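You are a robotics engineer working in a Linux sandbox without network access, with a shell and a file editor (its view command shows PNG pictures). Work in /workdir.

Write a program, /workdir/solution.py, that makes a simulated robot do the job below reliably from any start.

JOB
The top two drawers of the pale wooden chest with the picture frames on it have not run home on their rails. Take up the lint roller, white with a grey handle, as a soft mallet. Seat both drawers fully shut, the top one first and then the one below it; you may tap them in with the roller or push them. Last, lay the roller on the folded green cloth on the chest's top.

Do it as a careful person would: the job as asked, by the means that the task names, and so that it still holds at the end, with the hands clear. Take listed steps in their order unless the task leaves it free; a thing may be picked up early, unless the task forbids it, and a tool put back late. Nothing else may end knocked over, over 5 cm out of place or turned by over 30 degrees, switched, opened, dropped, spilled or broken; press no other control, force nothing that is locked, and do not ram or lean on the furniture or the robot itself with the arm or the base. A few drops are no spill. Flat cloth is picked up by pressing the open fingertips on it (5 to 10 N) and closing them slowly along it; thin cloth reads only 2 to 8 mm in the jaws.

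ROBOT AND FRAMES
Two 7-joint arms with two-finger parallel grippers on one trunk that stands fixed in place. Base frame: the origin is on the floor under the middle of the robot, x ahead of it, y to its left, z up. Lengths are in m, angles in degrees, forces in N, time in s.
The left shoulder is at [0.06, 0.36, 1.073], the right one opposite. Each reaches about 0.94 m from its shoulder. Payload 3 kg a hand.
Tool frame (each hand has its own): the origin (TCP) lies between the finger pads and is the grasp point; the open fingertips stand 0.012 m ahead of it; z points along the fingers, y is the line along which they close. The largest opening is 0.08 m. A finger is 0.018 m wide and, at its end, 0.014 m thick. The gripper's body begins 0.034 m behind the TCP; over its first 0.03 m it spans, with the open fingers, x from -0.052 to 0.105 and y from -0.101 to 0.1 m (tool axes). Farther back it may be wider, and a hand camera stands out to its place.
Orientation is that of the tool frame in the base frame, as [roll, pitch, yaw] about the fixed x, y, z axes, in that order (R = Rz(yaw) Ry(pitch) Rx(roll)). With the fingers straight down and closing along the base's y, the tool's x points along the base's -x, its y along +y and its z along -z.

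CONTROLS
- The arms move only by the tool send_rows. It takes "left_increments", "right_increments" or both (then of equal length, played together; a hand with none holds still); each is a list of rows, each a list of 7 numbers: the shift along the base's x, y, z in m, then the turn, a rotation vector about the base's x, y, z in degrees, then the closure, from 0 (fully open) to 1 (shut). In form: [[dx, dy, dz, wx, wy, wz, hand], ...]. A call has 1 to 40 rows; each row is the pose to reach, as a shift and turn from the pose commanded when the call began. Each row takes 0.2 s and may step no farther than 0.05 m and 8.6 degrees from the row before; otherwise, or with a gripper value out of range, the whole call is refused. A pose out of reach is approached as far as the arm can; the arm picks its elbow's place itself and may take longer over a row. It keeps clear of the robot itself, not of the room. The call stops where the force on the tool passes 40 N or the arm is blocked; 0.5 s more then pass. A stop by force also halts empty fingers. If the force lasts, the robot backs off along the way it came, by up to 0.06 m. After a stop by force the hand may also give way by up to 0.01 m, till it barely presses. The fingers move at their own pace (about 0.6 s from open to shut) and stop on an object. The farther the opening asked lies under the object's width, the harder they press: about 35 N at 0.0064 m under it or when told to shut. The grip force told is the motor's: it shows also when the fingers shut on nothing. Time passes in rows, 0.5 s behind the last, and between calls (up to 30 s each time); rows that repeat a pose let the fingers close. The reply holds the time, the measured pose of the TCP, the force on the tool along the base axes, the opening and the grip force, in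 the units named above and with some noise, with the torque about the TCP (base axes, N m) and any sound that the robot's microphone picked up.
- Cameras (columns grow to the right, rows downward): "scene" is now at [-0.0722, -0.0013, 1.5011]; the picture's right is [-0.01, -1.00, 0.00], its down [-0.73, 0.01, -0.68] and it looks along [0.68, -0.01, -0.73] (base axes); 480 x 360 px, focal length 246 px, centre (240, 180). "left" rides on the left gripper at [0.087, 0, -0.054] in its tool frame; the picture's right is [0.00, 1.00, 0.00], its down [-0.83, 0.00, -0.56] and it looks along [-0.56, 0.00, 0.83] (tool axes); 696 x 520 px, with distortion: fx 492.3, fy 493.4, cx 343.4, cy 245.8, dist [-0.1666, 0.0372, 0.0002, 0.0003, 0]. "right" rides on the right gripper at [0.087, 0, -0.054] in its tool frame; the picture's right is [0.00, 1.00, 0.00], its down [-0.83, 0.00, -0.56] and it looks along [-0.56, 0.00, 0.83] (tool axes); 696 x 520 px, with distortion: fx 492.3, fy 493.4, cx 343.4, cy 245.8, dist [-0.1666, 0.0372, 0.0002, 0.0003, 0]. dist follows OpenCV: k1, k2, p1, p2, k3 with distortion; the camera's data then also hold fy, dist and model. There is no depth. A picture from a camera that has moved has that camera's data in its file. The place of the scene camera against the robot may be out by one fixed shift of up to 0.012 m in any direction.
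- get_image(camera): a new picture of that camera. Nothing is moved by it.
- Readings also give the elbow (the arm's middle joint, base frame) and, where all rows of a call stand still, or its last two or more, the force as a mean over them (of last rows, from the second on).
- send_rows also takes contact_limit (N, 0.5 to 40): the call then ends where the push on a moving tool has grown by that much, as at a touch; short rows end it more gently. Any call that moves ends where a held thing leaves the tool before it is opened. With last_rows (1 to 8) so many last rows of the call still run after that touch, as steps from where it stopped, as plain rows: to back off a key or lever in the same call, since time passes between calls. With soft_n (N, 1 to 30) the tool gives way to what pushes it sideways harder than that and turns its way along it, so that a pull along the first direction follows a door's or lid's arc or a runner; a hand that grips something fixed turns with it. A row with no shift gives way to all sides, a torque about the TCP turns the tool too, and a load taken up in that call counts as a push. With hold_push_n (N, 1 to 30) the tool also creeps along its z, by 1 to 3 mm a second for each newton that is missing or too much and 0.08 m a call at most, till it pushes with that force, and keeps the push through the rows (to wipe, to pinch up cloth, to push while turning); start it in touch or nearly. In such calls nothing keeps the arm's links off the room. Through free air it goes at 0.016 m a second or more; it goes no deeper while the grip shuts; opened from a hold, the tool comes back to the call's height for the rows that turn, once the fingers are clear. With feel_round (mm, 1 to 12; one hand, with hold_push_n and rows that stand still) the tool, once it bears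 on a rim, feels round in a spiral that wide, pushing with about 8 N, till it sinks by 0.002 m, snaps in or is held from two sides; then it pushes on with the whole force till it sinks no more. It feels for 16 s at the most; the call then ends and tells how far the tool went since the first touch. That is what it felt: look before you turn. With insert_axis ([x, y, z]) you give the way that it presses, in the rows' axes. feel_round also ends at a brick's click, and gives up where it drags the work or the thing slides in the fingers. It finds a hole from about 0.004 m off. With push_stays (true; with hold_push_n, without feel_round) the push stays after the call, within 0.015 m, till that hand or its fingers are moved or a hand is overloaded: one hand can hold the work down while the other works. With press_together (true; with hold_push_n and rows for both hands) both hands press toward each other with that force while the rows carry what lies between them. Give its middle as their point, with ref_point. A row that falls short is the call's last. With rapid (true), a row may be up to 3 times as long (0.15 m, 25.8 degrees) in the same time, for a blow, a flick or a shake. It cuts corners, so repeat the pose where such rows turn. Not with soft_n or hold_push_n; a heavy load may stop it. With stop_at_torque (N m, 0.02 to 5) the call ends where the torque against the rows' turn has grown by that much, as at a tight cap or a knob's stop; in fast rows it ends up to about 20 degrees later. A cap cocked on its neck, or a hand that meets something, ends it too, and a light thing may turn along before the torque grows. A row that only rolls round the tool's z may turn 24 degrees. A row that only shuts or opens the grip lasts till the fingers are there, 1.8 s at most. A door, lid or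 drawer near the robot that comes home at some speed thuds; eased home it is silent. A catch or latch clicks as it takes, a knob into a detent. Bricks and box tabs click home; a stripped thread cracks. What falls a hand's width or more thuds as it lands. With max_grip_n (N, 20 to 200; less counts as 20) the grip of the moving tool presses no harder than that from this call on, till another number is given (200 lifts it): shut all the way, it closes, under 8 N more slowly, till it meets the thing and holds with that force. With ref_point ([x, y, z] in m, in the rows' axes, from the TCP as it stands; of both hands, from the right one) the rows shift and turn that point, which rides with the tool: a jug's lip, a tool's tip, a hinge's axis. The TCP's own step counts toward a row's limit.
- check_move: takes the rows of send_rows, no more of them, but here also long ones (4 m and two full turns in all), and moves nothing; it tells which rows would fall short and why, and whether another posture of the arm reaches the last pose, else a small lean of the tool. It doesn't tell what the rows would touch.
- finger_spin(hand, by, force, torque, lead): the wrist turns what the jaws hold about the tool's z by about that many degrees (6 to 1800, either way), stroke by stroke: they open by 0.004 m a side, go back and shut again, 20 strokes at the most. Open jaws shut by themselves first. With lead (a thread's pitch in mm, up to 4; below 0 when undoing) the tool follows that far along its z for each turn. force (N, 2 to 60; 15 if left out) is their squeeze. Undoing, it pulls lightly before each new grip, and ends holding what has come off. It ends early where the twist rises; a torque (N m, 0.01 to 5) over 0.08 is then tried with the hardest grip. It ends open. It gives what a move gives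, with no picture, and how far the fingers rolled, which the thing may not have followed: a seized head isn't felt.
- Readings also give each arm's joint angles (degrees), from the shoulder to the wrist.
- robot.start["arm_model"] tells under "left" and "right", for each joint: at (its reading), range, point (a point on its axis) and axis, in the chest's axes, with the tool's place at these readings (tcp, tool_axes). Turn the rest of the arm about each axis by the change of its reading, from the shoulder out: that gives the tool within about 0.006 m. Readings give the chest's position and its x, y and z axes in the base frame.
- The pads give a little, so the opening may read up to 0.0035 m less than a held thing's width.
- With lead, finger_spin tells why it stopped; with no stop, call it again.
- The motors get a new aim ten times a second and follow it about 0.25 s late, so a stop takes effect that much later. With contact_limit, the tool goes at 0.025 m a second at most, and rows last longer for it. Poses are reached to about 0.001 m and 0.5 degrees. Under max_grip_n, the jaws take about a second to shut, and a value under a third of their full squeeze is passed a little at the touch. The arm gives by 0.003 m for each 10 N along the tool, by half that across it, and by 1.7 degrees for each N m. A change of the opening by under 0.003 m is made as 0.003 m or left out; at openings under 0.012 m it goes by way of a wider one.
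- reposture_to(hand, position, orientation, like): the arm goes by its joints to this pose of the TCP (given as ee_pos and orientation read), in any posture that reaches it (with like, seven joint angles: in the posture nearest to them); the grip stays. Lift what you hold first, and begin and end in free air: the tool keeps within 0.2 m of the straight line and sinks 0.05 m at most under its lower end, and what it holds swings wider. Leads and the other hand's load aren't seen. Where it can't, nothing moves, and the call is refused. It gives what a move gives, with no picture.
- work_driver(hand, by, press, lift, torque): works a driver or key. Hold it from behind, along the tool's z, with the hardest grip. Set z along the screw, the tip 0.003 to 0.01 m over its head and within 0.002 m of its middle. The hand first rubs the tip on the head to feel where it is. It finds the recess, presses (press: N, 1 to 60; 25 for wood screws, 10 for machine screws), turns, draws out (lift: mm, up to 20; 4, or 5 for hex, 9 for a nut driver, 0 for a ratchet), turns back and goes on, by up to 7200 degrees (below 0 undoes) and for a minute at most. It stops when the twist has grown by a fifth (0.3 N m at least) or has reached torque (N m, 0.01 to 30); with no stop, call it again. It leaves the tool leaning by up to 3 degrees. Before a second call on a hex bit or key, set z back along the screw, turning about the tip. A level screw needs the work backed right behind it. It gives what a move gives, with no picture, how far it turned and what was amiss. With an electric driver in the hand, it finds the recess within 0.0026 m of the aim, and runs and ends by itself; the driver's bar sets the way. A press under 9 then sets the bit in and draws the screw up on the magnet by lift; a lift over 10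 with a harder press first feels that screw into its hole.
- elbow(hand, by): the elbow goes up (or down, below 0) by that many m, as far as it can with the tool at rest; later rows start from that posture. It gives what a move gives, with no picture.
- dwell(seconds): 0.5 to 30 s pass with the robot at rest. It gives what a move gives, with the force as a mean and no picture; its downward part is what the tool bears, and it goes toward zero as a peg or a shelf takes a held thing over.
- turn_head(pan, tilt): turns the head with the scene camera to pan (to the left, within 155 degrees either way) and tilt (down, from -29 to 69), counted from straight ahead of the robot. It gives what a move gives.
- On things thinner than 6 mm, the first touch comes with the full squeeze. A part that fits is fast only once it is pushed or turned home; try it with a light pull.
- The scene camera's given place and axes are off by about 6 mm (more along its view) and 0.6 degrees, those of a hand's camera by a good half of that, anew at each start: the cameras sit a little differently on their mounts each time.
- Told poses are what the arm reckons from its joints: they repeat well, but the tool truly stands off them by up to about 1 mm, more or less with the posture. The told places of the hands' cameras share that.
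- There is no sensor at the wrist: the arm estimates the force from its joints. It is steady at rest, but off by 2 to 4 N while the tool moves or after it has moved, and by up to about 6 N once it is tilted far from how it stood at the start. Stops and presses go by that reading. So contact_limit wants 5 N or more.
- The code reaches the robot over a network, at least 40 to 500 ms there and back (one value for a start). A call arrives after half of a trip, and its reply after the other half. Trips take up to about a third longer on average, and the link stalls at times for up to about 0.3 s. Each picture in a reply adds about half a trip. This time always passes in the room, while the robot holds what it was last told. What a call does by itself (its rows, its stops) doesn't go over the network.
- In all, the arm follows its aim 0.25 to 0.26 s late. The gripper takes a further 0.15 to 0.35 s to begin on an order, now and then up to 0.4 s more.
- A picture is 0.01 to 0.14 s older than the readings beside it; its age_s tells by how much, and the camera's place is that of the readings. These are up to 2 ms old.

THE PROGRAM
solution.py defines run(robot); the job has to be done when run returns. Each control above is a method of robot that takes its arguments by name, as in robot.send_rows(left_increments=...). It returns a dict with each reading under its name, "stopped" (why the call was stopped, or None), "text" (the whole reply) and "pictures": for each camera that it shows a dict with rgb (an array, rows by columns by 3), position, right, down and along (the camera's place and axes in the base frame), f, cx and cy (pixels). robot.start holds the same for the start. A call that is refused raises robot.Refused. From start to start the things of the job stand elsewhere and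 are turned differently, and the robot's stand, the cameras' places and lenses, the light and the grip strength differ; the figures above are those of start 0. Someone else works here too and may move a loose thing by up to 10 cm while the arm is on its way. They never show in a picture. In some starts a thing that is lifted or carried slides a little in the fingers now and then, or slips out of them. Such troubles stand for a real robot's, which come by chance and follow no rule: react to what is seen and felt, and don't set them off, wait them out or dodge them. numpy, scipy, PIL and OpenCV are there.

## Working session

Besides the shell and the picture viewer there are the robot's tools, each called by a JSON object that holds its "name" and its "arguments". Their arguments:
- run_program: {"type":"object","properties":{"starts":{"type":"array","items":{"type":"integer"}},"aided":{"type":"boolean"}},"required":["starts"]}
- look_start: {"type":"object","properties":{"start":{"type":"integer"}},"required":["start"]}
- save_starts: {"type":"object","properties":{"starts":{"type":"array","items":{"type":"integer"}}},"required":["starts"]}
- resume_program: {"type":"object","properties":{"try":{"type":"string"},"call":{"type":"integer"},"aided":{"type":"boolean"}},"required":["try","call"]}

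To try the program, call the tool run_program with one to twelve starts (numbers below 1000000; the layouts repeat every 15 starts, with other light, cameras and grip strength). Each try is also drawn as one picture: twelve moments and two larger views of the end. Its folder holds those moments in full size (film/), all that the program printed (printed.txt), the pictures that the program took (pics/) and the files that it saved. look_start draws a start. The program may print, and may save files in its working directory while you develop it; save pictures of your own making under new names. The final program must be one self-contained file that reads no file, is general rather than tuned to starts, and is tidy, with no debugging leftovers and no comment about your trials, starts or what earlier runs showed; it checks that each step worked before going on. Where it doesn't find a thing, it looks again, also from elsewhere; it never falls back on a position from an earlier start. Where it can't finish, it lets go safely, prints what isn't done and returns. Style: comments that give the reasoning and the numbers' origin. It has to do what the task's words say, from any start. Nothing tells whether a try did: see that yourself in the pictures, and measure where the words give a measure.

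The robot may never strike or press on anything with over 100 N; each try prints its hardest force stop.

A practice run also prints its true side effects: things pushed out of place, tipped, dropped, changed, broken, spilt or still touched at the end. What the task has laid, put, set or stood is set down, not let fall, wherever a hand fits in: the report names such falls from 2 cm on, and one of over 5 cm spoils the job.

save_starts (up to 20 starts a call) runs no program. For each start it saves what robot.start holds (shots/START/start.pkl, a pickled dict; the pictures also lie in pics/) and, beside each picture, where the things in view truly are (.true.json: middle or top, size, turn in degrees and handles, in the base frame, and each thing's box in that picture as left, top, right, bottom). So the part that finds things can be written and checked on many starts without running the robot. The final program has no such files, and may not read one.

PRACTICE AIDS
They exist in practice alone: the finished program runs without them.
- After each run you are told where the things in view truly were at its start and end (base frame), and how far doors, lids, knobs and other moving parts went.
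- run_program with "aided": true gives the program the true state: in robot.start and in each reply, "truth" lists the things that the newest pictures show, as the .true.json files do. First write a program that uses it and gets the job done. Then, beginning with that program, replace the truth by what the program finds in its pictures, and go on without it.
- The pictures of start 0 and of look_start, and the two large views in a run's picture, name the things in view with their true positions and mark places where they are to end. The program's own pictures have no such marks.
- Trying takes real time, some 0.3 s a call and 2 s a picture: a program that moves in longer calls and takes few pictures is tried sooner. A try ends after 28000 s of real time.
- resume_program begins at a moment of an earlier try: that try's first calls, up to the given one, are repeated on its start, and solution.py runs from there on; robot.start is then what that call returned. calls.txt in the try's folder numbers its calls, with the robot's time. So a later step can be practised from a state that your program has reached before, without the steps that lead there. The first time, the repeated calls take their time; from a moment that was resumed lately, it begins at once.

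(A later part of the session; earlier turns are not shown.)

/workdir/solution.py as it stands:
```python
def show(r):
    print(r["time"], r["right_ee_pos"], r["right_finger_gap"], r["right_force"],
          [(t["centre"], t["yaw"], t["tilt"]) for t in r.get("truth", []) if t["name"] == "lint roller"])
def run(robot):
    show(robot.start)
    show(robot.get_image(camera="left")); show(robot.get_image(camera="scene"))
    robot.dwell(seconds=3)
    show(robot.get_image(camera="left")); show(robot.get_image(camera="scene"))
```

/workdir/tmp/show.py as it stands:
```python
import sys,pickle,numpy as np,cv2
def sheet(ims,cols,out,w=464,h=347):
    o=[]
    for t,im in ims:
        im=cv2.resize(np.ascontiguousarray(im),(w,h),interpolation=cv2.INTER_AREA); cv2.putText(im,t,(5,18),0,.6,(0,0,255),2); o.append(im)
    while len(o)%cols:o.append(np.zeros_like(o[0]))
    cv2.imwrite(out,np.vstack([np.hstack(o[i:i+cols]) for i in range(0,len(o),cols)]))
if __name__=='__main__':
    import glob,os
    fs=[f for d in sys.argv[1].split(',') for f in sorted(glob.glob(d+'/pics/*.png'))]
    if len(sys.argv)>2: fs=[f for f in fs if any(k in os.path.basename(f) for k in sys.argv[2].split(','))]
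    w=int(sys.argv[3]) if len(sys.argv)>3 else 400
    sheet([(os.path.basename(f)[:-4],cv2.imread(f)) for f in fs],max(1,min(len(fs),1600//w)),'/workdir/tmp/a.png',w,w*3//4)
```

{"name": "resume_program", "arguments": {"try": "032_start512", "call": 19, "aided": true}}

```text
start 512: the program crashed; ended at 40 s after 1 calls; force stops 0; side effects: lint roller on the floor; picture: runs/033_start512/film.png
truly, at the start (base frame, m): lint roller middle [0.622, -0.196, 1.046], turned 153.0 degrees; top chest drawer middle [0.762, 0.018, 0.944], slid to 0.05 (shut 0.0, open 0.36); fourth chest drawer middle [0.758, 0.023, 0.784], slid to 0.05 (shut 0.0, open 0.36); folded cleaning cloth middle [0.837, -0.337, 1.03], turned 64.0 degrees; photo frame middle [0.838, -0.058, 1.109], turned -93.0 degrees; colouring pencil middle [0.732, 0.082, 0.931], turned -136.0 degrees; colouring pencil middle [0.753, 0.094, 0.931], turned -134.0 degrees; colouring pencil middle [0.828, 0.172, 0.931], turned -136.0 degrees; colouring pencil middle [0.839, 0.19, 0.931], turned -136.0 degrees; colouring pencil middle [0.803, 0.137, 0.931], turned -134.0 degrees; colouring pencil middle [0.817, 0.153, 0.931], turned -136.0 degrees; colouring pencil middle [0.779, 0.1, 0.931], turned -134.0 degrees; photo frame middle [0.972, 0.132, 1.109], turned -83.0 degrees; colouring pencil middle [0.868, 0.221, 0.931], turned -134.0 degrees; colouring pencil middle [0.859, 0.197, 0.931], turned -136.0 degrees; colouring pencil middle [0.801, 0.111, 0.931], turned -134.0 degrees
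truly, at the end (base frame, m): lint roller middle [0.586, -0.259, 1.044], turned 147.0 degrees; top chest drawer middle [0.762, 0.018, 0.944], slid to 0.05 (shut 0.0, open 0.36); fourth chest drawer middle [0.758, 0.023, 0.784], slid to 0.05 (shut 0.0, open 0.36); folded cleaning cloth middle [0.837, -0.337, 1.03], turned 64.0 degrees; photo frame middle [0.838, -0.058, 1.109], turned -93.0 degrees; colouring pencil middle [0.675, 0.009, 0.931], turned -136.0 degrees; pinned note middle [0.696, -0.359, 0.867], its own corners [[0.643, -0.342, 0.86], [0.717, -0.396, 0.823], [0.739, -0.394, 0.891], [0.67, -0.325, 0.912]], 39% lying open; colouring pencil middle [0.688, 0.028, 0.931], turned -135.0 degrees; pinned note middle [0.57, -0.229, 0.815], its own corners [[0.472, -0.164, 0.698], [0.65, -0.325, 0.701], [0.654, -0.309, 0.939], [0.484, -0.139, 0.931]], 10% lying open; colouring pencil middle [0.709, 0.04, 0.931], turned -135.0 degrees; colouring pencil middle [0.728, 0.05, 0.931], turned -134.0 degrees; colouring pencil middle [0.732, 0.082, 0.931], turned -136.0 degrees; colouring pencil middle [0.753, 0.094, 0.931], turned -134.0 degrees; colouring pencil middle [0.779, 0.1, 0.931], turned -134.0 degrees; photo frame middle [1.044, -0.121, 1.141], turned -97.0 degrees; colouring pencil middle [0.801, 0.111, 0.931], turned -134.0 degrees
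truly, parts that move: top chest drawer slides from 0 (shut) to 360 (open) mm: 50 at the start, 50 to 50 on the way, 50 at the end; fourth chest drawer slides from 0 (shut) to 360 (open) mm: 50 at the start, 50 to 50 on the way, 50 at the end
39.0 [0.6418, -0.2043, 1.1112] 0.0 [-1.3, -0.4, 0.2] [([0.618, -0.217, 1.046], 152.0, 48)]
Traceback (most recent call last):
  File "solution.py", line 6, in run
    show(robot.get_image(camera="left")); show(robot.get_image(camera="scene"))
    ~~~~^^^^^^^^^^^^^^^^^^^^^^^^^^^^^^^^
  File "solution.py", line 2, in show
    print(r["time"], r["right_ee_pos"], r["right_finger_gap"], r["right_force"],
          ~^^^^^^^^
KeyError: 'time'
```

{"name": "resume_program", "arguments": {"try": "032_start521", "call": 19, "aided": true}}

```text
start 521: the program crashed; ended at 31 s after 1 calls; force stops 0; side effects: none; picture: runs/034_start521/film.png
truly, at the start (base frame, m): lint roller middle [0.657, -0.063, 1.046], turned 56.0 degrees; top chest drawer middle [0.762, 0.018, 0.944], slid to 0.05 (shut 0.0, open 0.36); fourth chest drawer middle [0.758, 0.023, 0.784], slid to 0.05 (shut 0.0, open 0.36); folded cleaning cloth middle [0.78, -0.257, 1.03], turned -45.0 degrees; photo frame middle [0.848, -0.067, 1.109], turned -93.0 degrees; colouring pencil middle [0.732, 0.082, 0.931], turned -136.0 degrees; colouring pencil middle [0.753, 0.094, 0.931], turned -134.0 degrees; colouring pencil middle [0.803, 0.137, 0.931], turned -134.0 degrees; colouring pencil middle [0.817, 0.153, 0.931], turned -136.0 degrees; colouring pencil middle [0.828, 0.172, 0.931], turned -136.0 degrees; colouring pencil middle [0.779, 0.1, 0.931], turned -134.0 degrees; colouring pencil middle [0.839, 0.19, 0.931], turned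 -136.0 degrees; colouring pencil middle [0.709, 0.04, 0.931], turned -135.0 degrees; colouring pencil middle [0.688, 0.028, 0.931], turned -135.0 degrees; colouring pencil middle [0.728, 0.05, 0.931], turned -134.0 degrees
truly, at the end (base frame, m): lint roller middle [0.609, -0.041, 1.046], turned 60.0 degrees; top chest drawer middle [0.762, 0.018, 0.944], slid to 0.05 (shut 0.0, open 0.36); fourth chest drawer middle [0.758, 0.023, 0.784], slid to 0.05 (shut 0.0, open 0.36); folded cleaning cloth middle [0.78, -0.257, 1.03], turned -45.0 degrees; photo frame middle [0.848, -0.067, 1.109], turned -93.0 degrees; colouring pencil middle [0.675, 0.009, 0.931], turned -136.0 degrees; colouring pencil middle [0.688, 0.028, 0.931], turned -135.0 degrees; colouring pencil middle [0.709, 0.04, 0.931], turned -135.0 degrees; colouring pencil middle [0.728, 0.05, 0.931], turned -134.0 degrees; colouring pencil middle [0.732, 0.082, 0.931], turned -136.0 degrees; colouring pencil middle [0.753, 0.094, 0.931], turned -134.0 degrees; colouring pencil middle [0.779, 0.1, 0.931], turned -134.0 degrees; colouring pencil middle [0.801, 0.111, 0.931], turned -134.0 degrees; colouring pencil middle [0.803, 0.137, 0.931], turned -134.0 degrees; colouring pencil middle [0.817, 0.153, 0.931], turned -136.0 degrees; pinned note middle [0.57, -0.229, 0.815], its own corners [[0.472, -0.164, 0.698], [0.65, -0.325, 0.701], [0.654, -0.309, 0.939], [0.484, -0.139, 0.931]], 10% lying open
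truly, parts that move: top chest drawer slides from 0 (shut) to 360 (open) mm: 50 at the start, 50 to 50 on the way, 50 at the end; fourth chest drawer slides from 0 (shut) to 360 (open) mm: 50 at the start, 50 to 50 on the way, 50 at the end
30.8 [0.6458, -0.0789, 1.1356] 0.0011 [-1.0, 0.3, -0.5] [([0.627, -0.052, 1.047], 60.0, 79)]
Traceback (most recent call last):
  File "solution.py", line 6, in run
    show(robot.get_image(camera="left")); show(robot.get_image(camera="scene"))
    ~~~~^^^^^^^^^^^^^^^^^^^^^^^^^^^^^^^^
  File "solution.py", line 2, in show
    print(r["time"], r["right_ee_pos"], r["right_finger_gap"], r["right_force"],
          ~^^^^^^^^
KeyError: 'time'
```

```bash
cd /workdir && cp tmp/solution_032.py solution.py && ls runs | tail -3 && cd tmp && python3 - <<'E'
import glob,cv2,os
from show import sheet
ims=[]
for d in sorted(glob.glob('../runs/03[34]_*')):
    fs=[f for f in sorted(glob.glob(d+'/pics/*left.png'))]
    s=d[-3:]; old=sorted(glob.glob(f'../runs/032_start{s}/pics/*left.png'))
    ims+=[(s+' before',cv2.imread(old[3])),(s+' just after',cv2.imread(fs[-2])),(s+' 3 s later',cv2.imread(fs[-1]))]
sheet(ims,3,'/workdir/tmp/a.png',440,330)
E
```

```text
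032_start524
033_start512
034_start521Traceback (most recent call last):
  File "<stdin>", line 7, in <module>
IndexError: list index out of range
```

View /workdir/tmp/a.png

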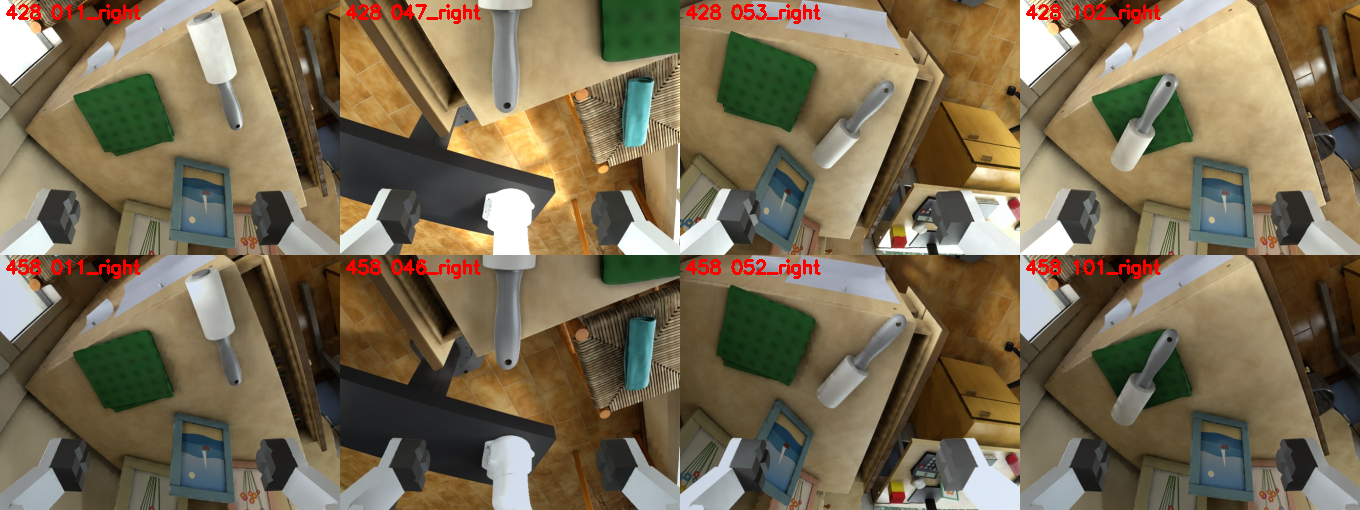

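```bash
cd /workdir && ls && wc -l solution.py src/*.py && cat build.sh && cat src/p2.py
```

```text
build.sh
pics
runs
shots
solution.py
src
start0
tmp
  1114 solution.py
    45 src/dev.py
    15 src/force.py
   121 src/p0.py
    91 src/p0_old.py
   365 src/p1.py
   186 src/p1_old.py
   628 src/p2.py
   429 src/p2_v1.py
   522 src/p2_v2.py
   156 src/proto2.py
  3672 total
#!/bin/sh
cd /workdir
if [ "$1" = dev ]; then cat src/p0.py src/p1.py src/p2.py src/dev.py > solution.py; else cat src/p0.py src/p1.py src/p2.py > solution.py; fi
python3 -c "import solution" && wc -l solution.py; rm -rf __pycache__
# --------------------------------------------------------------------------- the arms

FINGERS_DOWN = Rotation.from_euler("y", 180, degrees=True)
CAMERA_AT, CAMERA_TILT = np.array([0.087, 0.0, -0.054]), 34.0   # a hand's camera on its tool
FINGERTIP = 0.012                       # the fingers reach this far past the TCP
OPEN, HALF_OPEN, SHUT = 0.0, 0.35, 1.0  # half open leaves 0.014 m on each side of the waist
# The hand in its own frame: body, camera stalk, wrist and half open fingers.
HAND = np.vstack([block((-0.03, 0.03), (-0.102, 0.102), (-0.125, -0.034), 0.03),
                  block((-0.052, 0.112), (-0.018, 0.018), (-0.08, -0.045), 0.03),
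                  block((-0.045, 0.045), (-0.045, 0.045), (-0.29, -0.125), 0.045),
                  block((-0.009, 0.009), (-0.04, 0.04), (-0.034, FINGERTIP), 0.03)])
FULL_STRETCH = 0.705                    # from the shoulder to the wrist, with the elbow a little bent
WRIST_TURN = 150.0                      # the last joint's range to either side, less 14 to spare


class Setback(Exception):
    """A step has not worked, so the job has to take stock."""


class DeadEnd(Exception):
    """Trying again would not help."""


class Arm:
    def __init__(self, robot, side, state):
        self.robot, self.side, self.state = robot, side, state
        self.closure, self.pressed_to = OPEN, None
        model = robot.start["arm_model"][side]
        self.shoulder = np.array(model["point"][0]) + robot.start["chest position"]
        # The hand's turn, from straight out, in the middle of the last joint's range.
        self.mid_turn = np.mean(model["range"][6]) * (1 if side == "left" else -1)

    @property
    def pose(self):
        return Pose(np.array(self.state[f"{self.side}_ee_pos"]),
                    Rotation.from_euler("xyz", self.state[f"{self.side}_orientation"], degrees=True))

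    @property
    def commanded(self):
        """The pose from which rows count; only a load keeps the hand from it."""
        return self.pressed_to or self.pose

    @property
    def gap(self):
        return self.state[f"{self.side}_finger_gap"]

    def homeward(self, point):
        """The level direction from a point to the shoulder."""
        return unit((self.shoulder - point) * [1.0, 1.0, 0.0])

    def mid_yaw(self, pose):
        return heading(pose.p - self.shoulder) + self.mid_turn

    def yaw_and_lean(self, pose):
        """The hand's turn about the vertical, counted so that it never passes the joint's stop."""
        R = pose.R * FINGERS_DOWN.inv()
        yaw = np.degrees(2 * np.arctan2(*R.as_quat()[2:]))
        middle = self.mid_yaw(pose)
        return np.array([middle + wrap(yaw - middle), *(turn(-yaw) * R).as_rotvec(degrees=True)])

    def path(self, way, step, spin=7.0, start=None):
        """Poses on straight lines through the way's, at most step and spin apart."""
        poses = []
        for a, b in zip([start or self.commanded, *way], way):
            from_a, to_b = self.yaw_and_lean(a), self.yaw_and_lean(b)
            count = int(max(np.linalg.norm(b.p - a.p) / step, np.linalg.norm(to_b - from_a) / spin)) + 1
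            for t in np.arange(1, count + 1) / count:
                yaw, *lean = from_a + t * (to_b - from_a)
                poses.append(Pose(a.p + t * (b.p - a.p),
                                  turn(yaw) * Rotation.from_rotvec(lean, degrees=True) * FINGERS_DOWN))
        return poses

    def rows(self, poses):
        now = self.commanded
        rows = [[*(pose.p - now.p), *(pose.R * now.R.inv()).as_rotvec(degrees=True), self.closure] for pose in poses]
        return {f"{self.side}_increments": np.array(rows).tolist()}

    def stretch(self, pose):
        """The distance from the shoulder to the wrist, 0.207 m behind and 0.088 m beside the TCP."""
        axis = pose.R.apply(UP)
        wrist = pose.p - 0.207 * axis - self.shoulder
        return np.hypot(np.linalg.norm(np.cross(wrist, axis)) - 0.088, wrist @ axis)

    def strain(self, pose):
        """A cost for coming near full stretch."""
        return 20.0 * max(self.stretch(pose) - 0.64, 0.0)

    def twist(self, pose):
        """How far the last joint is from the middle of its range."""
        return abs(self.yaw_and_lean(pose)[0] - self.mid_yaw(pose))

    def in_range(self, way):
        """A quick test of reach, for sorting out many ways."""
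        return all(self.stretch(pose) < FULL_STRETCH and self.twist(pose) < WRIST_TURN for pose in way)

    def reaches(self, way):
        if not self.in_range(way):
            return False
        return "would fall short" not in self.robot.check_move(**self.rows(self.path(way, 0.4, 60.0)))["text"]

    def send(self, poses, **options):
        """Plays up to 40 poses in one call, and tells why that was stopped, if it was."""
        self.state.update(self.robot.send_rows(**self.rows(poses), **options))
        self.pressed_to = None
        return self.state["stopped"]

    def feel(self, poses, limit):
        """A move that ends where the push has grown by the limit. Tells whether it ended so."""
        if self.send(poses, contact_limit=limit):
            return True
        self.pressed_to = poses[-1]
        return False

    def go(self, way, step=0.03):
        """A move through free air, which has to arrive."""
        poses = self.path(way, step)
        for part in (poses[i:i + 40] for i in range(0, len(poses), 40)):
            stopped = self.send(part)
            if stopped or np.linalg.norm(self.pose.p - part[-1].p) > 0.015:
                raise Setback(stopped or f"the {self.side} hand fell short of its aim")

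    def grip(self, closure):
        self.closure = closure
        self.send([self.pose] * 6)      # the fingers need up to 1.2 s, with their delay


def view(eye, target):
    """The hand's pose that puts its camera at the eye and aims it at the target."""
    ray = target - eye
    lean = np.degrees(np.arctan2(np.hypot(*ray[:2]), -ray[2])) - CAMERA_TILT
    R = turn(heading(ray)) * tilt(0.0, lean) * FINGERS_DOWN
    return Pose(eye - R.apply(CAMERA_AT), R)


# Held by its waist, the roller may pivot in the fingers at any time, head down. With the handle
# under the hand's camera, the handle's tip meets that at 23 degrees, which mostly stops it.
MOST_LEAN = 28.0                        # with more, the camera would be lower than the roller
SAG = 30.0                              # the pivoting that every move leaves room for
REACH = HALF_LENGTH - WAIST             # from the waist to the end of the head


class Hold(NamedTuple):
    """How the hand holds the roller: by its waist for the work, by its head only to shift it."""
    lean: float = 0.0                   # the hand's lean toward the handle's tip
    place: float = WAIST                # where it grips, along the roller
    flip: float = 0.0                   # 0 with the camera on the handle's side, else 180

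    @property
    def by_head(self):
        return self.place > 0.0

    @property
    def opening(self):
        return OPEN if self.by_head else HALF_OPEN

    def tool(self, point, yaw, roll=0.0, pitch=0.0):
        """The hand's pose for the gripped point and the roller's turn, with its head raised by pitch."""
        R = turn(yaw) * tilt(roll, pitch) * tilt(0.0, self.lean) * turn(self.flip) * FINGERS_DOWN
        short = 0.005 if self.by_head else 0.0      # keeps the hand's body off the head, even leaning
        return Pose(point - short * R.apply(UP), R)

    def on(self, roller, roll=0.0):
        """The hand's pose on the level roller."""
        return self.tool(roller.at([self.place, 0.0, 0.0]), roller.yaw, roll)

    def body(self):
        """Points of the hand and of the roller, both as taken and drooping, in the hand's frame."""
        roller = block((-HALF_LENGTH, HALF_LENGTH), *[(-HEAD_RADIUS, HEAD_RADIUS)] * 2, 0.052)
        return np.vstack([HAND, *(self._replace(lean=lean).on(Pose(np.zeros(3), turn(0))).inverse().at(roller)
                                  for lean in (self.lean, SAG))])


# --------------------------------------------------------------------------- the job

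CARRY = TOP + 0.13                      # here a head that droops by SAG is 0.02 m above the cloth
SKIM = 0.015                            # from this height on, the roller is lowered by feel
HOP = 0.03                              # lifted so, it clears the cloth
CLEAR = TOP + 0.22                      # here the hand's body is higher than the tallest frame
# High on the top drawer, so that a drooping head still misses the one below; and beside the knobs.
PUSH_HEIGHTS, PUSH_ASIDE = {"top": 0.985, "second": 0.845}, 0.12
# The pushes that a drawer may get: each one's force, and how far the drawer may seem to stand out
# after it. A drawer takes up to 25 N, the force reading is good to 4 N, and the robot halts at 40.
# Every further push that is stopped leaves less doubt that the rest is the camera's error.
PUSHES = ((30.0, 0.0035), (32.0, 0.0045), (34.0, 0.0055), (36.0, 0.0065))
AJAR = 0.008                            # more than any error of the camera
GIVE = 0.0006                           # across the tool the arm yields this far to each newton


class Job:
    def __init__(self, robot):
        self.robot, self.state = robot, dict(robot.start)
        self.arms = [Arm(robot, side, self.state) for side in ("left", "right")]
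        self.casts, self.frames = {}, {}
        self.arm, self.watcher = self.arms
        self.chest = self.front = self.cloth = self.hold = self.handle_seen = None
        self.pushes_left = {name: list(PUSHES) for name in DRAWERS}
        self.seated = dict.fromkeys(DRAWERS, False)
        self.laid = False

    def look(self, camera):
        self.state.update(self.robot.get_image(camera=camera))
        return Picture(self.state["pictures"][camera], self.casts.get(camera, 0.0))

    def at(self, aside, out, height):
        """A point of the chest's frame, with x counted toward the working arm."""
        return self.chest.at([aside * np.sign(self.chest.local(self.arm.shoulder)[0]), out, height])

    # ----------------------------------------------------------------------- looking

    def find_chest(self):
        """Finds the chest from afar, takes both hands' cameras to it and fits it from there."""
        pictures = [Picture(data) for data in self.robot.start["pictures"].values()]
        for pan in (None, 0, 40, -40, 80, -80):
            if pan is not None:
                self.robot.turn_head(pan=pan, tilt=40)
                pictures.append(self.look("scene"))
            cloth = find_cloth(pictures, block((0.1, 1.3), (-1.1, 1.1), 0.0, 0.025))
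            if cloth is None:
                continue
            # In its true place the chest matches with 120 to 300, in a wrong one with about 80.
            match, self.chest = max(fit_chest(pictures, guess) for guess in chest_guesses(pictures, cloth))
            if match < 100:
                continue
            self.arm, self.watcher = sorted(self.arms, key=lambda arm: np.linalg.norm(arm.shoulder - cloth.pose().p))
            self.post_watcher()
            self.aim_at(self.at(0.17, -0.2, TOP))
            close = [self.look(self.watcher.side), self.look(self.arm.side)]
            match, self.chest = fit_chest(close, self.chest)
            if match >= 100:
                self.front, from_above = (sighted(picture, self.chest) for picture in close)
                self.chest = Spot(*np.mean([self.front, from_above], axis=0))      # good to 0.009 m
                return
            pictures += close
        raise DeadEnd("the chest with the green cloth was not found")

    def post_watcher(self):
        """Puts the idle hand's camera before and above the fronts, out of the other arm's way."""
        places = product(np.arange(-0.3, 0.61, 0.05), (0.52, 0.58), (1.38, 1.33))
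        for place in sorted(places, key=lambda p: abs(p[0] + 0.05) + p[1] - p[2]):
            pose = view(self.at(*place), self.at(-0.05, 0.0, 0.97))
            roomy = np.linalg.norm((pose.p - self.watcher.shoulder)[:2]) > 0.28     # else it folds up
            if roomy and self.watcher.reaches([pose]):
                return self.watcher.go([pose])
        raise Setback("no place was found from which to watch the drawers")

    def aim_at(self, target, swing=0.0):
        """Aims the working hand's camera at a point of the top, taking in half of that. Tells if it could."""
        self.arm.closure = OPEN
        for back in (0.28, 0.34, 0.22, 0.40, 0.16):
            pose = view(target + back * turn(swing).apply(self.arm.homeward(target)) + 0.39 * UP, target)
            if self.arm.reaches([pose]):
                self.arm.go([pose])
                return True
        return False

    def survey(self):
        """Finds the cloth, the frames and the roller, from other places too if need be."""
        self.withdraw()
        views = ((0.17, -0.2, 0), (0.17, -0.1, 35), (0.17, -0.3, -35), (0.0, -0.15, 0), (-0.15, -0.2, 0))
        for aside, out, swing in views:
            if not self.aim_at(self.at(aside, out, TOP), swing):
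                continue
            pictures = {camera: self.look(camera) for camera in (self.arm.side, self.watcher.side, "scene")}
            for camera, picture in pictures.items():
                picture.measure_cast(self.chest)
                self.casts[camera] = picture.cast
            own = pictures[self.arm.side]
            self.cloth = find_cloth([own], on_top(self.chest, 0.02)) or self.cloth
            roller = self.cloth and find_roller(own, self.chest, self.cloth)
            if roller:
                self.frames |= find_frames(pictures.values(), self.chest)
                return roller
        raise DeadEnd("the roller and the cloth were not both found on the chest")

    # ----------------------------------------------------------------------- planning

    def crowding(self, body, way):
        """A cost for passing the frames or the wall nearer than 0.03 m; 6 at a touch."""
        points = np.vstack([pose.at(body) for pose in self.arm.path(way, 0.04, 20.0, start=way[0])])
        gaps = [self.chest.local(points)[:, 1].min() + DEPTH]
        for name, spot in self.frames.items():
            width, height, depth, _ = FRAMES[name]
            x, y, z = (spot.local(points) - TOP * UP).T
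            before = z * np.tan(np.radians(FRAME_LEAN)) - y
            beyond = np.array([np.abs(x) - width / 2, np.maximum(before, y - depth), z - height])
< truncated lines 311-367 >
... self.chest.local(point)
        return min(HALF_WIDTH - abs(x), -y)

    def brink(self, point):
        """A cost for being near these edges, because the roller rolls easily."""
        return 20.0 * max(0.1 - self.inset(point), 0.0)

    def bare_places(self):
        """Where the roller may lie on the wood, clear of the cloth, to be taken by its waist: (cost, pose)."""
        for aside, out, yaw in product(np.arange(0.02, 0.25, 0.04), (-0.05, -0.09, -0.13), range(0, 360, 20)):
            roller = Pose(self.at(aside, out, TOP + HEAD_RADIUS), turn(yaw))
            axis = roller.at(block((-HALF_LENGTH, HALF_LENGTH), 0.0, 0.0, 0.03))
            bare = self.inset(axis[-1]) > 0.045 and not any(over_cloth(self.cloth, point, -0.04) for point in axis)
            way = self.way_down(Hold().on(roller))
            twist = self.arm.twist(way[1])      # carrying it on to the turning place adds up to 20
            if bare and twist < WRIST_TURN - 30.0 and self.arm.in_range(way):
                effort = self.arm.strain(way[1]) + twist / 90
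                yield effort + self.brink(roller.p) + self.crowding(HAND, way), roller

    def parkings(self, droop):
        """Ways to set a drooping roller down on the bare top, as (cost, poses), best first.

        The hand's lean makes up for a part of the droop. For the rest it comes down on an arc about
        the head's lower rim, so that the roller pivots back without sliding.
        """
        ways = []
        for (cost, roller), hold in product(self.bare_places(), (Hold(0), Hold(10), Hold(20))):
            rim = roller.at([HALF_LENGTH, 0.0, -HEAD_RADIUS])
            arc = [hold.tool(rim + (roller.R * tilt(0.0, -angle)).apply([-REACH, 0.0, HEAD_RADIUS]), roller.yaw)
                   for angle in np.linspace(max(droop, SAG) - hold.lean, 0.0, 4)]
            way = [self.turning_place(arc[0].R, max(CARRY, arc[0].p[2] + 0.04)), arc[0].moved(0.04 * UP), *arc]
            if self.arm.in_range(way):
                effort = self.arm.strain(way[1]) - hold.lean / 20
                ways.append((cost + effort + self.crowding(hold.body(), way), way))
        return sorted(ways, key=lambda option: option[0])

    def shifts(self, roller, hold, roll):
        """Ways to carry the roller by its head to a better place, as (cost, poses), best first.

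        It is drawn along itself till the handle has room to swing, then turned, then carried on.
        """
        ways, body = [], hold.body()
        first = hold.on(roller, roll).moved(HOP * UP)
        for (cost, place), draw in product(self.bare_places(), (0.0, 0.05, 0.1, 0.15)):
            drawn = first.moved(roller.R.apply([draw, 0.0, 0.0]))
            last = hold.on(place, roll).moved(HOP * UP)
            way = [first, drawn, Pose(drawn.p, last.R), last]
            if self.arm.in_range(way + self.way_up(last.moved(-HOP * UP))):
                effort = (draw + np.linalg.norm(last.p - drawn.p)) / 0.2 + abs(wrap(place.yaw - roller.yaw)) / 120
                ways.append((cost + effort + self.brink(drawn.p) + self.crowding(body, way), way))
        return sorted(ways, key=lambda option: option[0])

    def first_in_reach(self, ways):
        return next((way for _, way in ways if self.arm.reaches(way)), None)

    def plan_grasp(self, roller):
        """The hold and roll that keep best clear of the frames and suit what comes after.

        Where the waist is out of reach or hemmed in, that is a hold by the head, to shift the roller.
        """
        laying = {lean: min((cost for cost, _ in self.layings(Hold(lean))), default=20.0) for lean in (0, 10, -10)}
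        grips = [(WAIST, 0), *product((HEAD[0], HALF_LENGTH - 0.02), (0, 180))]
        rolls = (0, -8, 8, -16, 16)     # any more, and a fingertip would meet the top
        options = []
        for lean, grip, roll in product(laying, grips, rolls):
            hold = Hold(lean, *grip)
            way = self.way_down(hold.on(roller, roll))
            if hold.by_head:            # the detour costs as much as passing a frame at 0.01 m
                after = 3.0 + hold.place / HEAD[0] + self.arm.twist(way[2]) / WRIST_TURN
            else:
                after = (laying[lean] - min(laying.values())) / 2
                way += [way[1], self.turning_place(way[1].R)]
            if self.arm.in_range(way):
                options.append((after + abs(lean) / 7 + abs(roll) / 12 + self.crowding(HAND, way), hold, roll, way))
        for _, hold, roll, way in sorted(options, key=lambda option: option[0]):
            if self.arm.reaches(way) and (not hold.by_head or self.shifts(roller, hold, roll)):
                return hold, roll
        raise Setback("the roller is out of reach")

    # ----------------------------------------------------------------------- handling

    @property
    def holding(self):
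        return self.arm.closure == SHUT and self.arm.gap > 0.012    # half of the waist's width

    def carry(self, way, step=0.03):
        self.arm.go(way, step)
        if not self.holding:
            raise Setback("the roller has slipped out of the fingers")

    def withdraw(self):
        """Takes the hand away from the drawers or up from the top."""
        if self.arm.closure == SHUT and not self.holding:
            self.arm.grip(HALF_OPEN)
        pose, move = self.arm.pose, self.carry if self.holding else self.arm.go
        if pose.p[2] < TOP:
            move([self.showing_place(pose.p[2]), self.showing_place(CARRY)])
        elif self.holding or pose.p[2] < CLEAR - 0.01:
            lifted = pose.moved(max(CARRY - 0.02 - pose.p[2], 0.0) * UP)
            way = [lifted, self.turning_place(pose.R)] if self.holding else self.way_up(pose)
            # An outstretched arm cannot rise before it has drawn in.
            move(way if self.arm.reaches(way) else way[1:], 0.02)

    def check_roller(self, roller, least_share):
        """The roller's pose as the hand sees it now; someone may have moved it meanwhile."""
        seen, share = fit_roller(self.look(self.arm.side), roller)
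        grip = [self.hold.place, 0.0, 0.0]
        along, aside, _ = np.abs(roller.inverse().at(seen.at(grip)) - grip)
        if share < least_share or along > 0.03 or aside > 0.012 or abs(wrap(seen.yaw - roller.yaw)) > 10.0:
            raise Setback("the roller is not where it was seen")
        return seen

    def take(self, roller):
        self.hold, roll = self.plan_grasp(roller)
        self.arm.closure = self.hold.opening
        self.arm.go(self.way_down(self.hold.on(roller, roll))[:2])
        roller = self.check_roller(roller, 0.25)
        grasp = self.hold.on(roller, roll)
        self.arm.feel(self.arm.path([grasp.moved(0.05 * UP), grasp], 0.004), 8.0)
        if np.linalg.norm(self.arm.pose.p - grasp.p) > FINGERTIP - 0.004:
            raise Setback("the hand met something on its way down to the roller")
        self.check_roller(roller, 0.12)     # this close, only a piece of the outline shows
        self.arm.grip(SHUT)
        # The head reads 0.051, the oval waist 0.018 to 0.025, the rest of the handle up to 0.029.
        least, most = (0.045, 0.056) if self.hold.by_head else (0.015, 0.0275)
        if not least < self.arm.gap < most:
            self.arm.grip(self.hold.opening)
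            raise Setback("the fingers did not close on the roller where they should")
        self.laid = False
        if self.hold.by_head:
            self.shift(roller, roll)
        else:
            self.carry([grasp.moved(0.09 * UP)], 0.01)

    def shift(self, roller, roll):
        """Carries the roller by its head to a better place. It is set down wherever that ends."""
        try:
            self.carry(self.first_in_reach(self.shifts(roller, self.hold, roll)) or [], 0.015)
        finally:
            if self.holding:
                down = self.arm.pose.moved((TOP + HEAD_RADIUS - self.arm.pose.p[2]) * UP)
                self.arm.feel(self.arm.path([down], 0.002), 12.0)
            self.arm.grip(OPEN)

    def show(self):
        """Shows the roller, clear of the drawers, to the watching camera. Gives that picture."""
        if self.arm.pose.p[2] > TOP:
            self.carry([self.turning_place(self.arm.pose.R), self.showing_place(CARRY)])
        self.carry([self.showing_place(PUSH_HEIGHTS["top"])])
        self.handle_seen = handle_width(self.look(self.arm.side))
        return self.look(self.watcher.side)

    def check_droop(self, picture):
        """Notes how the shown roller sits, or parks it where the hand's lean cannot make up for that."""
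        droop, share = fit_droop(picture, self.arm.pose.p, self.arm.pose.yaw + 180.0)
        if share > 0.25:                # the hand hides the handle, so about 0.45 shows
            if droop > MOST_LEAN:
                self.park(droop)
                raise Setback("the roller had pivoted too far in the fingers")
            self.hold = Hold(droop)

    def line_up(self, name, out):
        """Takes the roller before a drawer that stands this far out, and sees that it is still level."""
        self.carry([self.pushing(name, out + 0.03)])
        for _ in range(2):
            # The handle looms 2.4% wider for each degree that the head sinks; 5 degrees do no harm.
            if abs(handle_width(self.look(self.arm.side)) - self.handle_seen) < 0.12 * self.handle_seen:
                return
            self.check_droop(self.show())
            self.carry([self.pushing(name, out + 0.03)])

    def push(self, name, home, limit):
        """Pushes the drawer home, and tells whether the force stopped the hand."""
        # One call from free air, so that the limit counts from no force. The stop comes 0.25 s
        # late, so the end goes at 7 mm a second. It aims past home by what the arm gives, and by
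        # 0.015 m for the roller's sliding back and the error in the chest's place.
        quick = self.arm.path([self.pushing(name, home + 0.01)], 0.025)
        slow = self.arm.path([self.pushing(name, home - GIVE * limit - 0.015)], 0.0014, start=quick[-1])
        return self.arm.feel(quick + slow, limit)

    def shut_drawers(self):
        """A drawer counts as seated once the force has stopped the hand and it is seen to be home."""
        picture, home = self.show(), 0.0
        self.check_droop(picture)
        for name in DRAWERS:
            while not self.seated[name]:
                if not self.pushes_left[name]:
                    raise DeadEnd(f"the {name} drawer does not go home")
                self.line_up(name, home + drawer_out(picture, self.front, name))
                limit, allowed = self.pushes_left[name].pop(0)
                stopped = self.push(name, home, limit)
                end = self.chest.local(self.arm.pose.p)[1] - FACE - REACH
                self.carry([self.pushing(name, 0.06)])
                picture = self.show()
                out = drawer_out(picture, self.front, name)
                self.seated[name] = stopped and out < allowed
                # A push that fell short tells where the hand will be once the drawer is home.
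                home = 0.0 if self.seated[name] else np.clip(end - out, -0.025, 0.01)
                self.check_droop(picture)

    def set_down(self, pose):
        """Lowers the roller till it lies level at this pose of the hand, and lets go."""
        quick = self.arm.path([pose.moved(SKIM * UP)], 0.01)
        slow = self.arm.path([pose.moved(-0.025 * UP)], 0.002, start=quick[-1])     # even if the cloth is gone
        self.arm.feel(quick + slow, 6.0)
        if self.holding and self.arm.pose.p[2] > pose.p[2] + 0.005:
            # A drooping head touches early, and about 8 N pivots it back.
            self.arm.feel(self.arm.path([pose], 0.0025), 20.0)
        # The roller may have slid down till the fingertips only just pinch its handle.
        if self.holding and self.arm.pose.p[2] > pose.p[2] + FINGERTIP + HANDLE_HEIGHT / 2:
            raise Setback("something is in the way of setting the roller down")
        self.arm.grip(HALF_OPEN)

    def park(self, droop):
        """Sets the roller down on the bare top, from where it can be taken anew."""
        self.withdraw()
        way = self.first_in_reach(self.parkings(droop))
        if way is None:
            raise DeadEnd("there is no room to set the roller down")
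        self.carry(way[:2])
        self.arm.feel(self.arm.path([*way[2:-1], way[-1].moved(SKIM * UP)], 0.01), 20.0)
        self.set_down(way[-1])

    def lay(self):
        self.withdraw()
        self.carry([self.turning_place(self.arm.pose.R)])
        way = self.first_in_reach(self.layings(self.hold))
        if way is None:
            raise DeadEnd("the cloth is out of reach")
        self.carry(way[:2])
        self.set_down(way[2])

    # ----------------------------------------------------------------------- the whole

    def undone(self):
        return ([f"shutting the {name} drawer" for name in DRAWERS if not self.seated[name]]
                + ([] if self.laid else ["laying the roller on the cloth"]))

    def take_stock(self):
        """With the hand empty and clear, sees what is done. Gives the roller's pose."""
        roller = self.survey()
        picture = self.look(self.watcher.side)
        for name in DRAWERS:
            self.seated[name] = self.seated[name] and drawer_out(picture, self.front, name) < AJAR
        self.laid = all(over_cloth(self.cloth, point, 0.012) for point in (roller.p, roller.at(HEAD)))
        return roller

    def work(self):
        """Goes on from whatever state the things are found in, till it sees the job done."""
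        for _ in range(30):             # every slip costs a round, and a slippery grip brings many
            try:
                if self.front is None:
                    self.find_chest()
                if self.holding:
                    self.withdraw()
                else:
                    roller = self.take_stock()
                    if not self.undone():
                        return
                    self.take(roller)
                if self.holding:
                    self.shut_drawers()
                    self.lay()
            except (Setback, self.robot.Refused) as why:
                print(f"Setback: {why}.")
        raise DeadEnd("there were too many setbacks")

    def let_go(self):
        """Parks a roller that is still held, and clears the hand away."""
        if self.hold is None:
            return
        try:
            if self.holding:
                self.park(self.hold.lean)
            self.withdraw()
        except (Setback, DeadEnd, self.robot.Refused) as why:
            print(f"The hand could not be cleared away: {why}.")


def run(robot):
    job = Job(robot)
    try:
        job.work()
        print("Both drawers are shut and the roller lies on the cloth.")
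    except DeadEnd as why:
        job.let_go()
        print(f"Stopped, because {why}. Not done: {', '.join(job.undone())}.")
```

```bash
cd /workdir && sed -n 305,372p src/p2.py && cat src/p0.py
```

```text
        along = heading(self.at(-1.0, 0.0, 0.0) - self.at(0.0, 0.0, 0.0))
        return Pose(self.at(0.2, 0.24, height), turn(along) * FINGERS_DOWN)

    def pushing(self, name, out):
        """The hand's pose with the roller level and its end this far before a shut drawer's face.

        Only a push along the roller cannot buckle it in the fingers. The end is wide enough to
        bear a slant of 11 degrees. Some of that is used to ease the wrist, and a little to raise
        the head, which can only sink.
        """
        waist = self.at(PUSH_ASIDE, FACE + REACH + out, PUSH_HEIGHTS[name])
        poses = [self.hold.tool(waist, self.chest.yaw - 90.0 + slant, pitch=2.0) for slant in (-6, 6)]
        return min(poses, key=self.arm.twist)

    def layings(self, hold):
        """Ways to lay the roller on the cloth, as (cost, poses), best first.

        The cloth may be at the end of the arm's reach, where leaning the hand brings the wrist
        nearer; or by the wall, where the roller goes a little out from the cloth's middle.
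        """
        ways, body = [], hold.body()
        for yaw, roll, pitch, out in product(range(0, 360, 15), (0, -10, 10, -20, 20), (0, 7, 14), (0.0, 0.018)):
            middle = Spot(self.cloth.x, self.cloth.y, self.chest.yaw).shifted(0.0, out, yaw - self.chest.yaw)
            # The head bears the weight, so the roller lies 0.015 m toward its handle.
            waist = middle.at([WAIST - 0.015, 0.0, CLOTH_TOP + HEAD_RADIUS])
            down = hold.tool(waist, yaw, roll, pitch)
            sag = REACH * np.sin(np.radians(SAG - hold.lean - pitch))
            way = [self.turning_place(down.R), down.moved(max(sag + 0.01, 0.045) * UP), down]
            away = [down, *self.way_up(down)]
            if hold.lean + pitch <= MOST_LEAN and self.arm.in_range(way + away):
                off_diagonal = abs(wrap(4 * (yaw - self.cloth.yaw - 45.0))) / 360.0
                effort = (roll / 10) ** 2 + pitch / 7 + out / 0.012 + off_diagonal + self.arm.strain(down)
                ways.append((effort + max(self.crowding(body, way), self.crowding(HAND, away)), way))
        return sorted(ways, key=lambda option: option[0])

    def inset(self, point):
        """How far the point lies inside the top's front and side edges."""
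        x, y, _ = self.chest.local(point)
        return min(HALF_WIDTH - abs(x), -y)

    def brink(self, point):
        """A cost for being near these edges, because the roller rolls easily."""
        return 20.0 * max(0.1 - self.inset(point), 0.0)

    def bare_places(self):
        """Where the roller may lie on the wood, clear of the cloth, to be taken by its waist: (cost, pose)."""
        for aside, out, yaw in product(np.arange(0.02, 0.25, 0.04), (-0.05, -0.09, -0.13), range(0, 360, 20)):
            roller = Pose(self.at(aside, out, TOP + HEAD_RADIUS), turn(yaw))
            axis = roller.at(block((-HALF_LENGTH, HALF_LENGTH), 0.0, 0.0, 0.03))
            bare = self.inset(axis[-1]) > 0.045 and not any(over_cloth(self.cloth, point, -0.04) for point in axis)
            way = self.way_down(Hold().on(roller))
            twist = self.arm.twist(way[1])      # carrying it on to the turning place adds up to 20
            if bare and twist < WRIST_TURN - 30.0 and self.arm.in_range(way):
                effort = self.arm.strain(way[1]) + twist / 90
                yield effort + self.brink(roller.p) + self.crowding(HAND, way), roller

    def parkings(self, droop):
        """Ways to set a drooping roller down on the bare top, as (cost, poses), best first.

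        The hand's lean makes up for a part of the droop. For the rest it comes down on an arc about
        the head's lower rim, so that the roller pivots back without sliding.
        """
        ways = []
        for (cost, roller), hold in product(self.bare_places(), (Hold(0), Hold(10), Hold(20))):
            rim = roller.at([HALF_LENGTH, 0.0, -HEAD_RADIUS])
            arc = [hold.tool(rim + (roller.R * tilt(0.0, -angle)).apply([-REACH, 0.0, HEAD_RADIUS]), roller.yaw)
                   for angle in np.linspace(max(droop, SAG) - hold.lean, 0.0, 4)]
            way = [self.turning_place(arc[0].R, max(CARRY, arc[0].p[2] + 0.04)), arc[0].moved(0.04 * UP), *arc]
"""Shut the chest's top two drawers with the lint roller, then lay it on the green cloth.

The arm nearer to the cloth takes the roller by the waist of its handle and pushes each
drawer home with the end of the roller's head. The other arm only holds its camera where
it sees the drawer fronts. Everything is found anew in the pictures by fitting models of
the things; only their sizes and colours are known beforehand.

Units are m, degrees and N. The chest's frame has its origin on the floor under the middle
of the top's front edge, x along that edge, y out of the front and z up. The roller's frame
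has its origin in the roller's middle and x toward its head.
"""
from functools import cache, cached_property
from itertools import product
from typing import NamedTuple

import cv2
import numpy as np
from scipy.ndimage import gaussian_filter, map_coordinates
from scipy.optimize import minimize
from scipy.spatial.transform import Rotation
from scipy.special import softmax

UP = np.array([0.0, 0.0, 1.0])

# Sizes of the things, measured in hand camera pictures projected onto their faces.
TOP, BOARD = 1.02, 0.0165               # height of the chest's top, thickness of its boards
HALF_WIDTH, DEPTH = 0.30, 0.49          # of the top; the wall stands right behind it
FACE = 0.017                            # a shut drawer's face stands this far before the top
DRAWERS = {"top": (0.900, 1.012), "second": (0.707, 0.893)}   # a front's lower and upper edge
LOWER_GAPS = (0.506, 0.307)             # heights of the gaps between the other drawers
CLOTH_SIDE, CLOTH_TOP = 0.155, TOP + 0.021
FRAME_LEAN = 15.0                       # the picture frames lean back by this much
# Each frame's width, height along its front, depth with its prop, and width of its border.
FRAMES = {"blue": (0.135, 0.178, 0.089, 0.019), "pink": (0.135, 0.178, 0.089, 0.019),
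          "beige": (0.19, 0.243, 0.098, 0.028)}
HALF_LENGTH, HEAD_RADIUS = 0.1085, 0.0255   # the roller
HEAD = np.array([0.059, 0.0, 0.0])      # the middle of its head
WAIST = -0.023                          # the handle's thinnest place: a grip there stays put
HANDLE_HEIGHT = 0.022                   # the handle is oval, and wider than high
# The roller's half width along its x: the handle from its tip on, then the head.
PROFILE = [(-HALF_LENGTH, 0.002), (-0.105, 0.008), (-0.1, 0.0115), (-0.09, 0.014),
           (-0.075, 0.015), (-0.06, 0.0147), (-0.04, 0.012), (WAIST, 0.0112), (-0.01, 0.0125),
           (0.0, 0.0143), (0.009, 0.015),
           *((x, HEAD_RADIUS) for x in np.linspace(0.009, HALF_LENGTH, 8))]


# --------------------------------------------------------------------------- geometry

def turn(yaw):
    return Rotation.from_euler("z", yaw, degrees=True)


def tilt(roll, pitch):
    """A roll about x, then x raised by pitch."""
    return Rotation.from_euler("xy", [roll, -pitch], degrees=True)


def heading(v):
    return np.degrees(np.arctan2(v[1], v[0]))


def wrap(angle):
    return (angle + 180.0) % 360.0 - 180.0


def unit(v):
    return v / np.linalg.norm(v)


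def block(x, y, z, step):
    """Points that fill a box, at most step apart; each axis is a range or a single value."""
    axes = [np.linspace(np.min(a), np.max(a), int(np.ceil(np.ptp(a) / step)) + 1) for a in (x, y, z)]
    return np.stack(np.meshgrid(*axes), axis=-1).reshape(-1, 3)


class Pose(NamedTuple):
    p: np.ndarray
    R: Rotation

    @property
    def yaw(self):
        return heading(self.R.apply([1.0, 0.0, 0.0]))

    def at(self, points):
        return self.R.apply(points) + self.p

    def moved(self, shift):
        return Pose(self.p + shift, self.R)

    def inverse(self):
        return Pose(-self.R.inv().apply(self.p), self.R.inv())


class Spot(NamedTuple):
    """Where a level thing stands: its frame's origin on the floor and its turn."""
    x: float
    y: float
    yaw: float

    def pose(self, height=0.0):
        return Pose(np.array([self.x, self.y, height]), turn(self.yaw))

    def at(self, points):
        return self.pose().at(points)

    def local(self, points):
        return self.pose().inverse().at(points)

    def shifted(self, x, y, yaw):
        return Spot(*self.at([x, y, 0.0])[:2], self.yaw + yaw)


def climb(score, start, steps):
    """The local best of score near start, and its value; steps are the first strides."""
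    start, steps = np.array(start, float), np.array(steps, float)
    simplex = np.vstack([np.zeros(len(start)), np.eye(len(start))])
    best = minimize(lambda k: -score(start + k * steps), simplex[0], method="Nelder-Mead",
                    options={"initial_simplex": simplex, "xatol": 0.03, "fatol": np.inf})
    return start + best.x * steps, -best.fun
```

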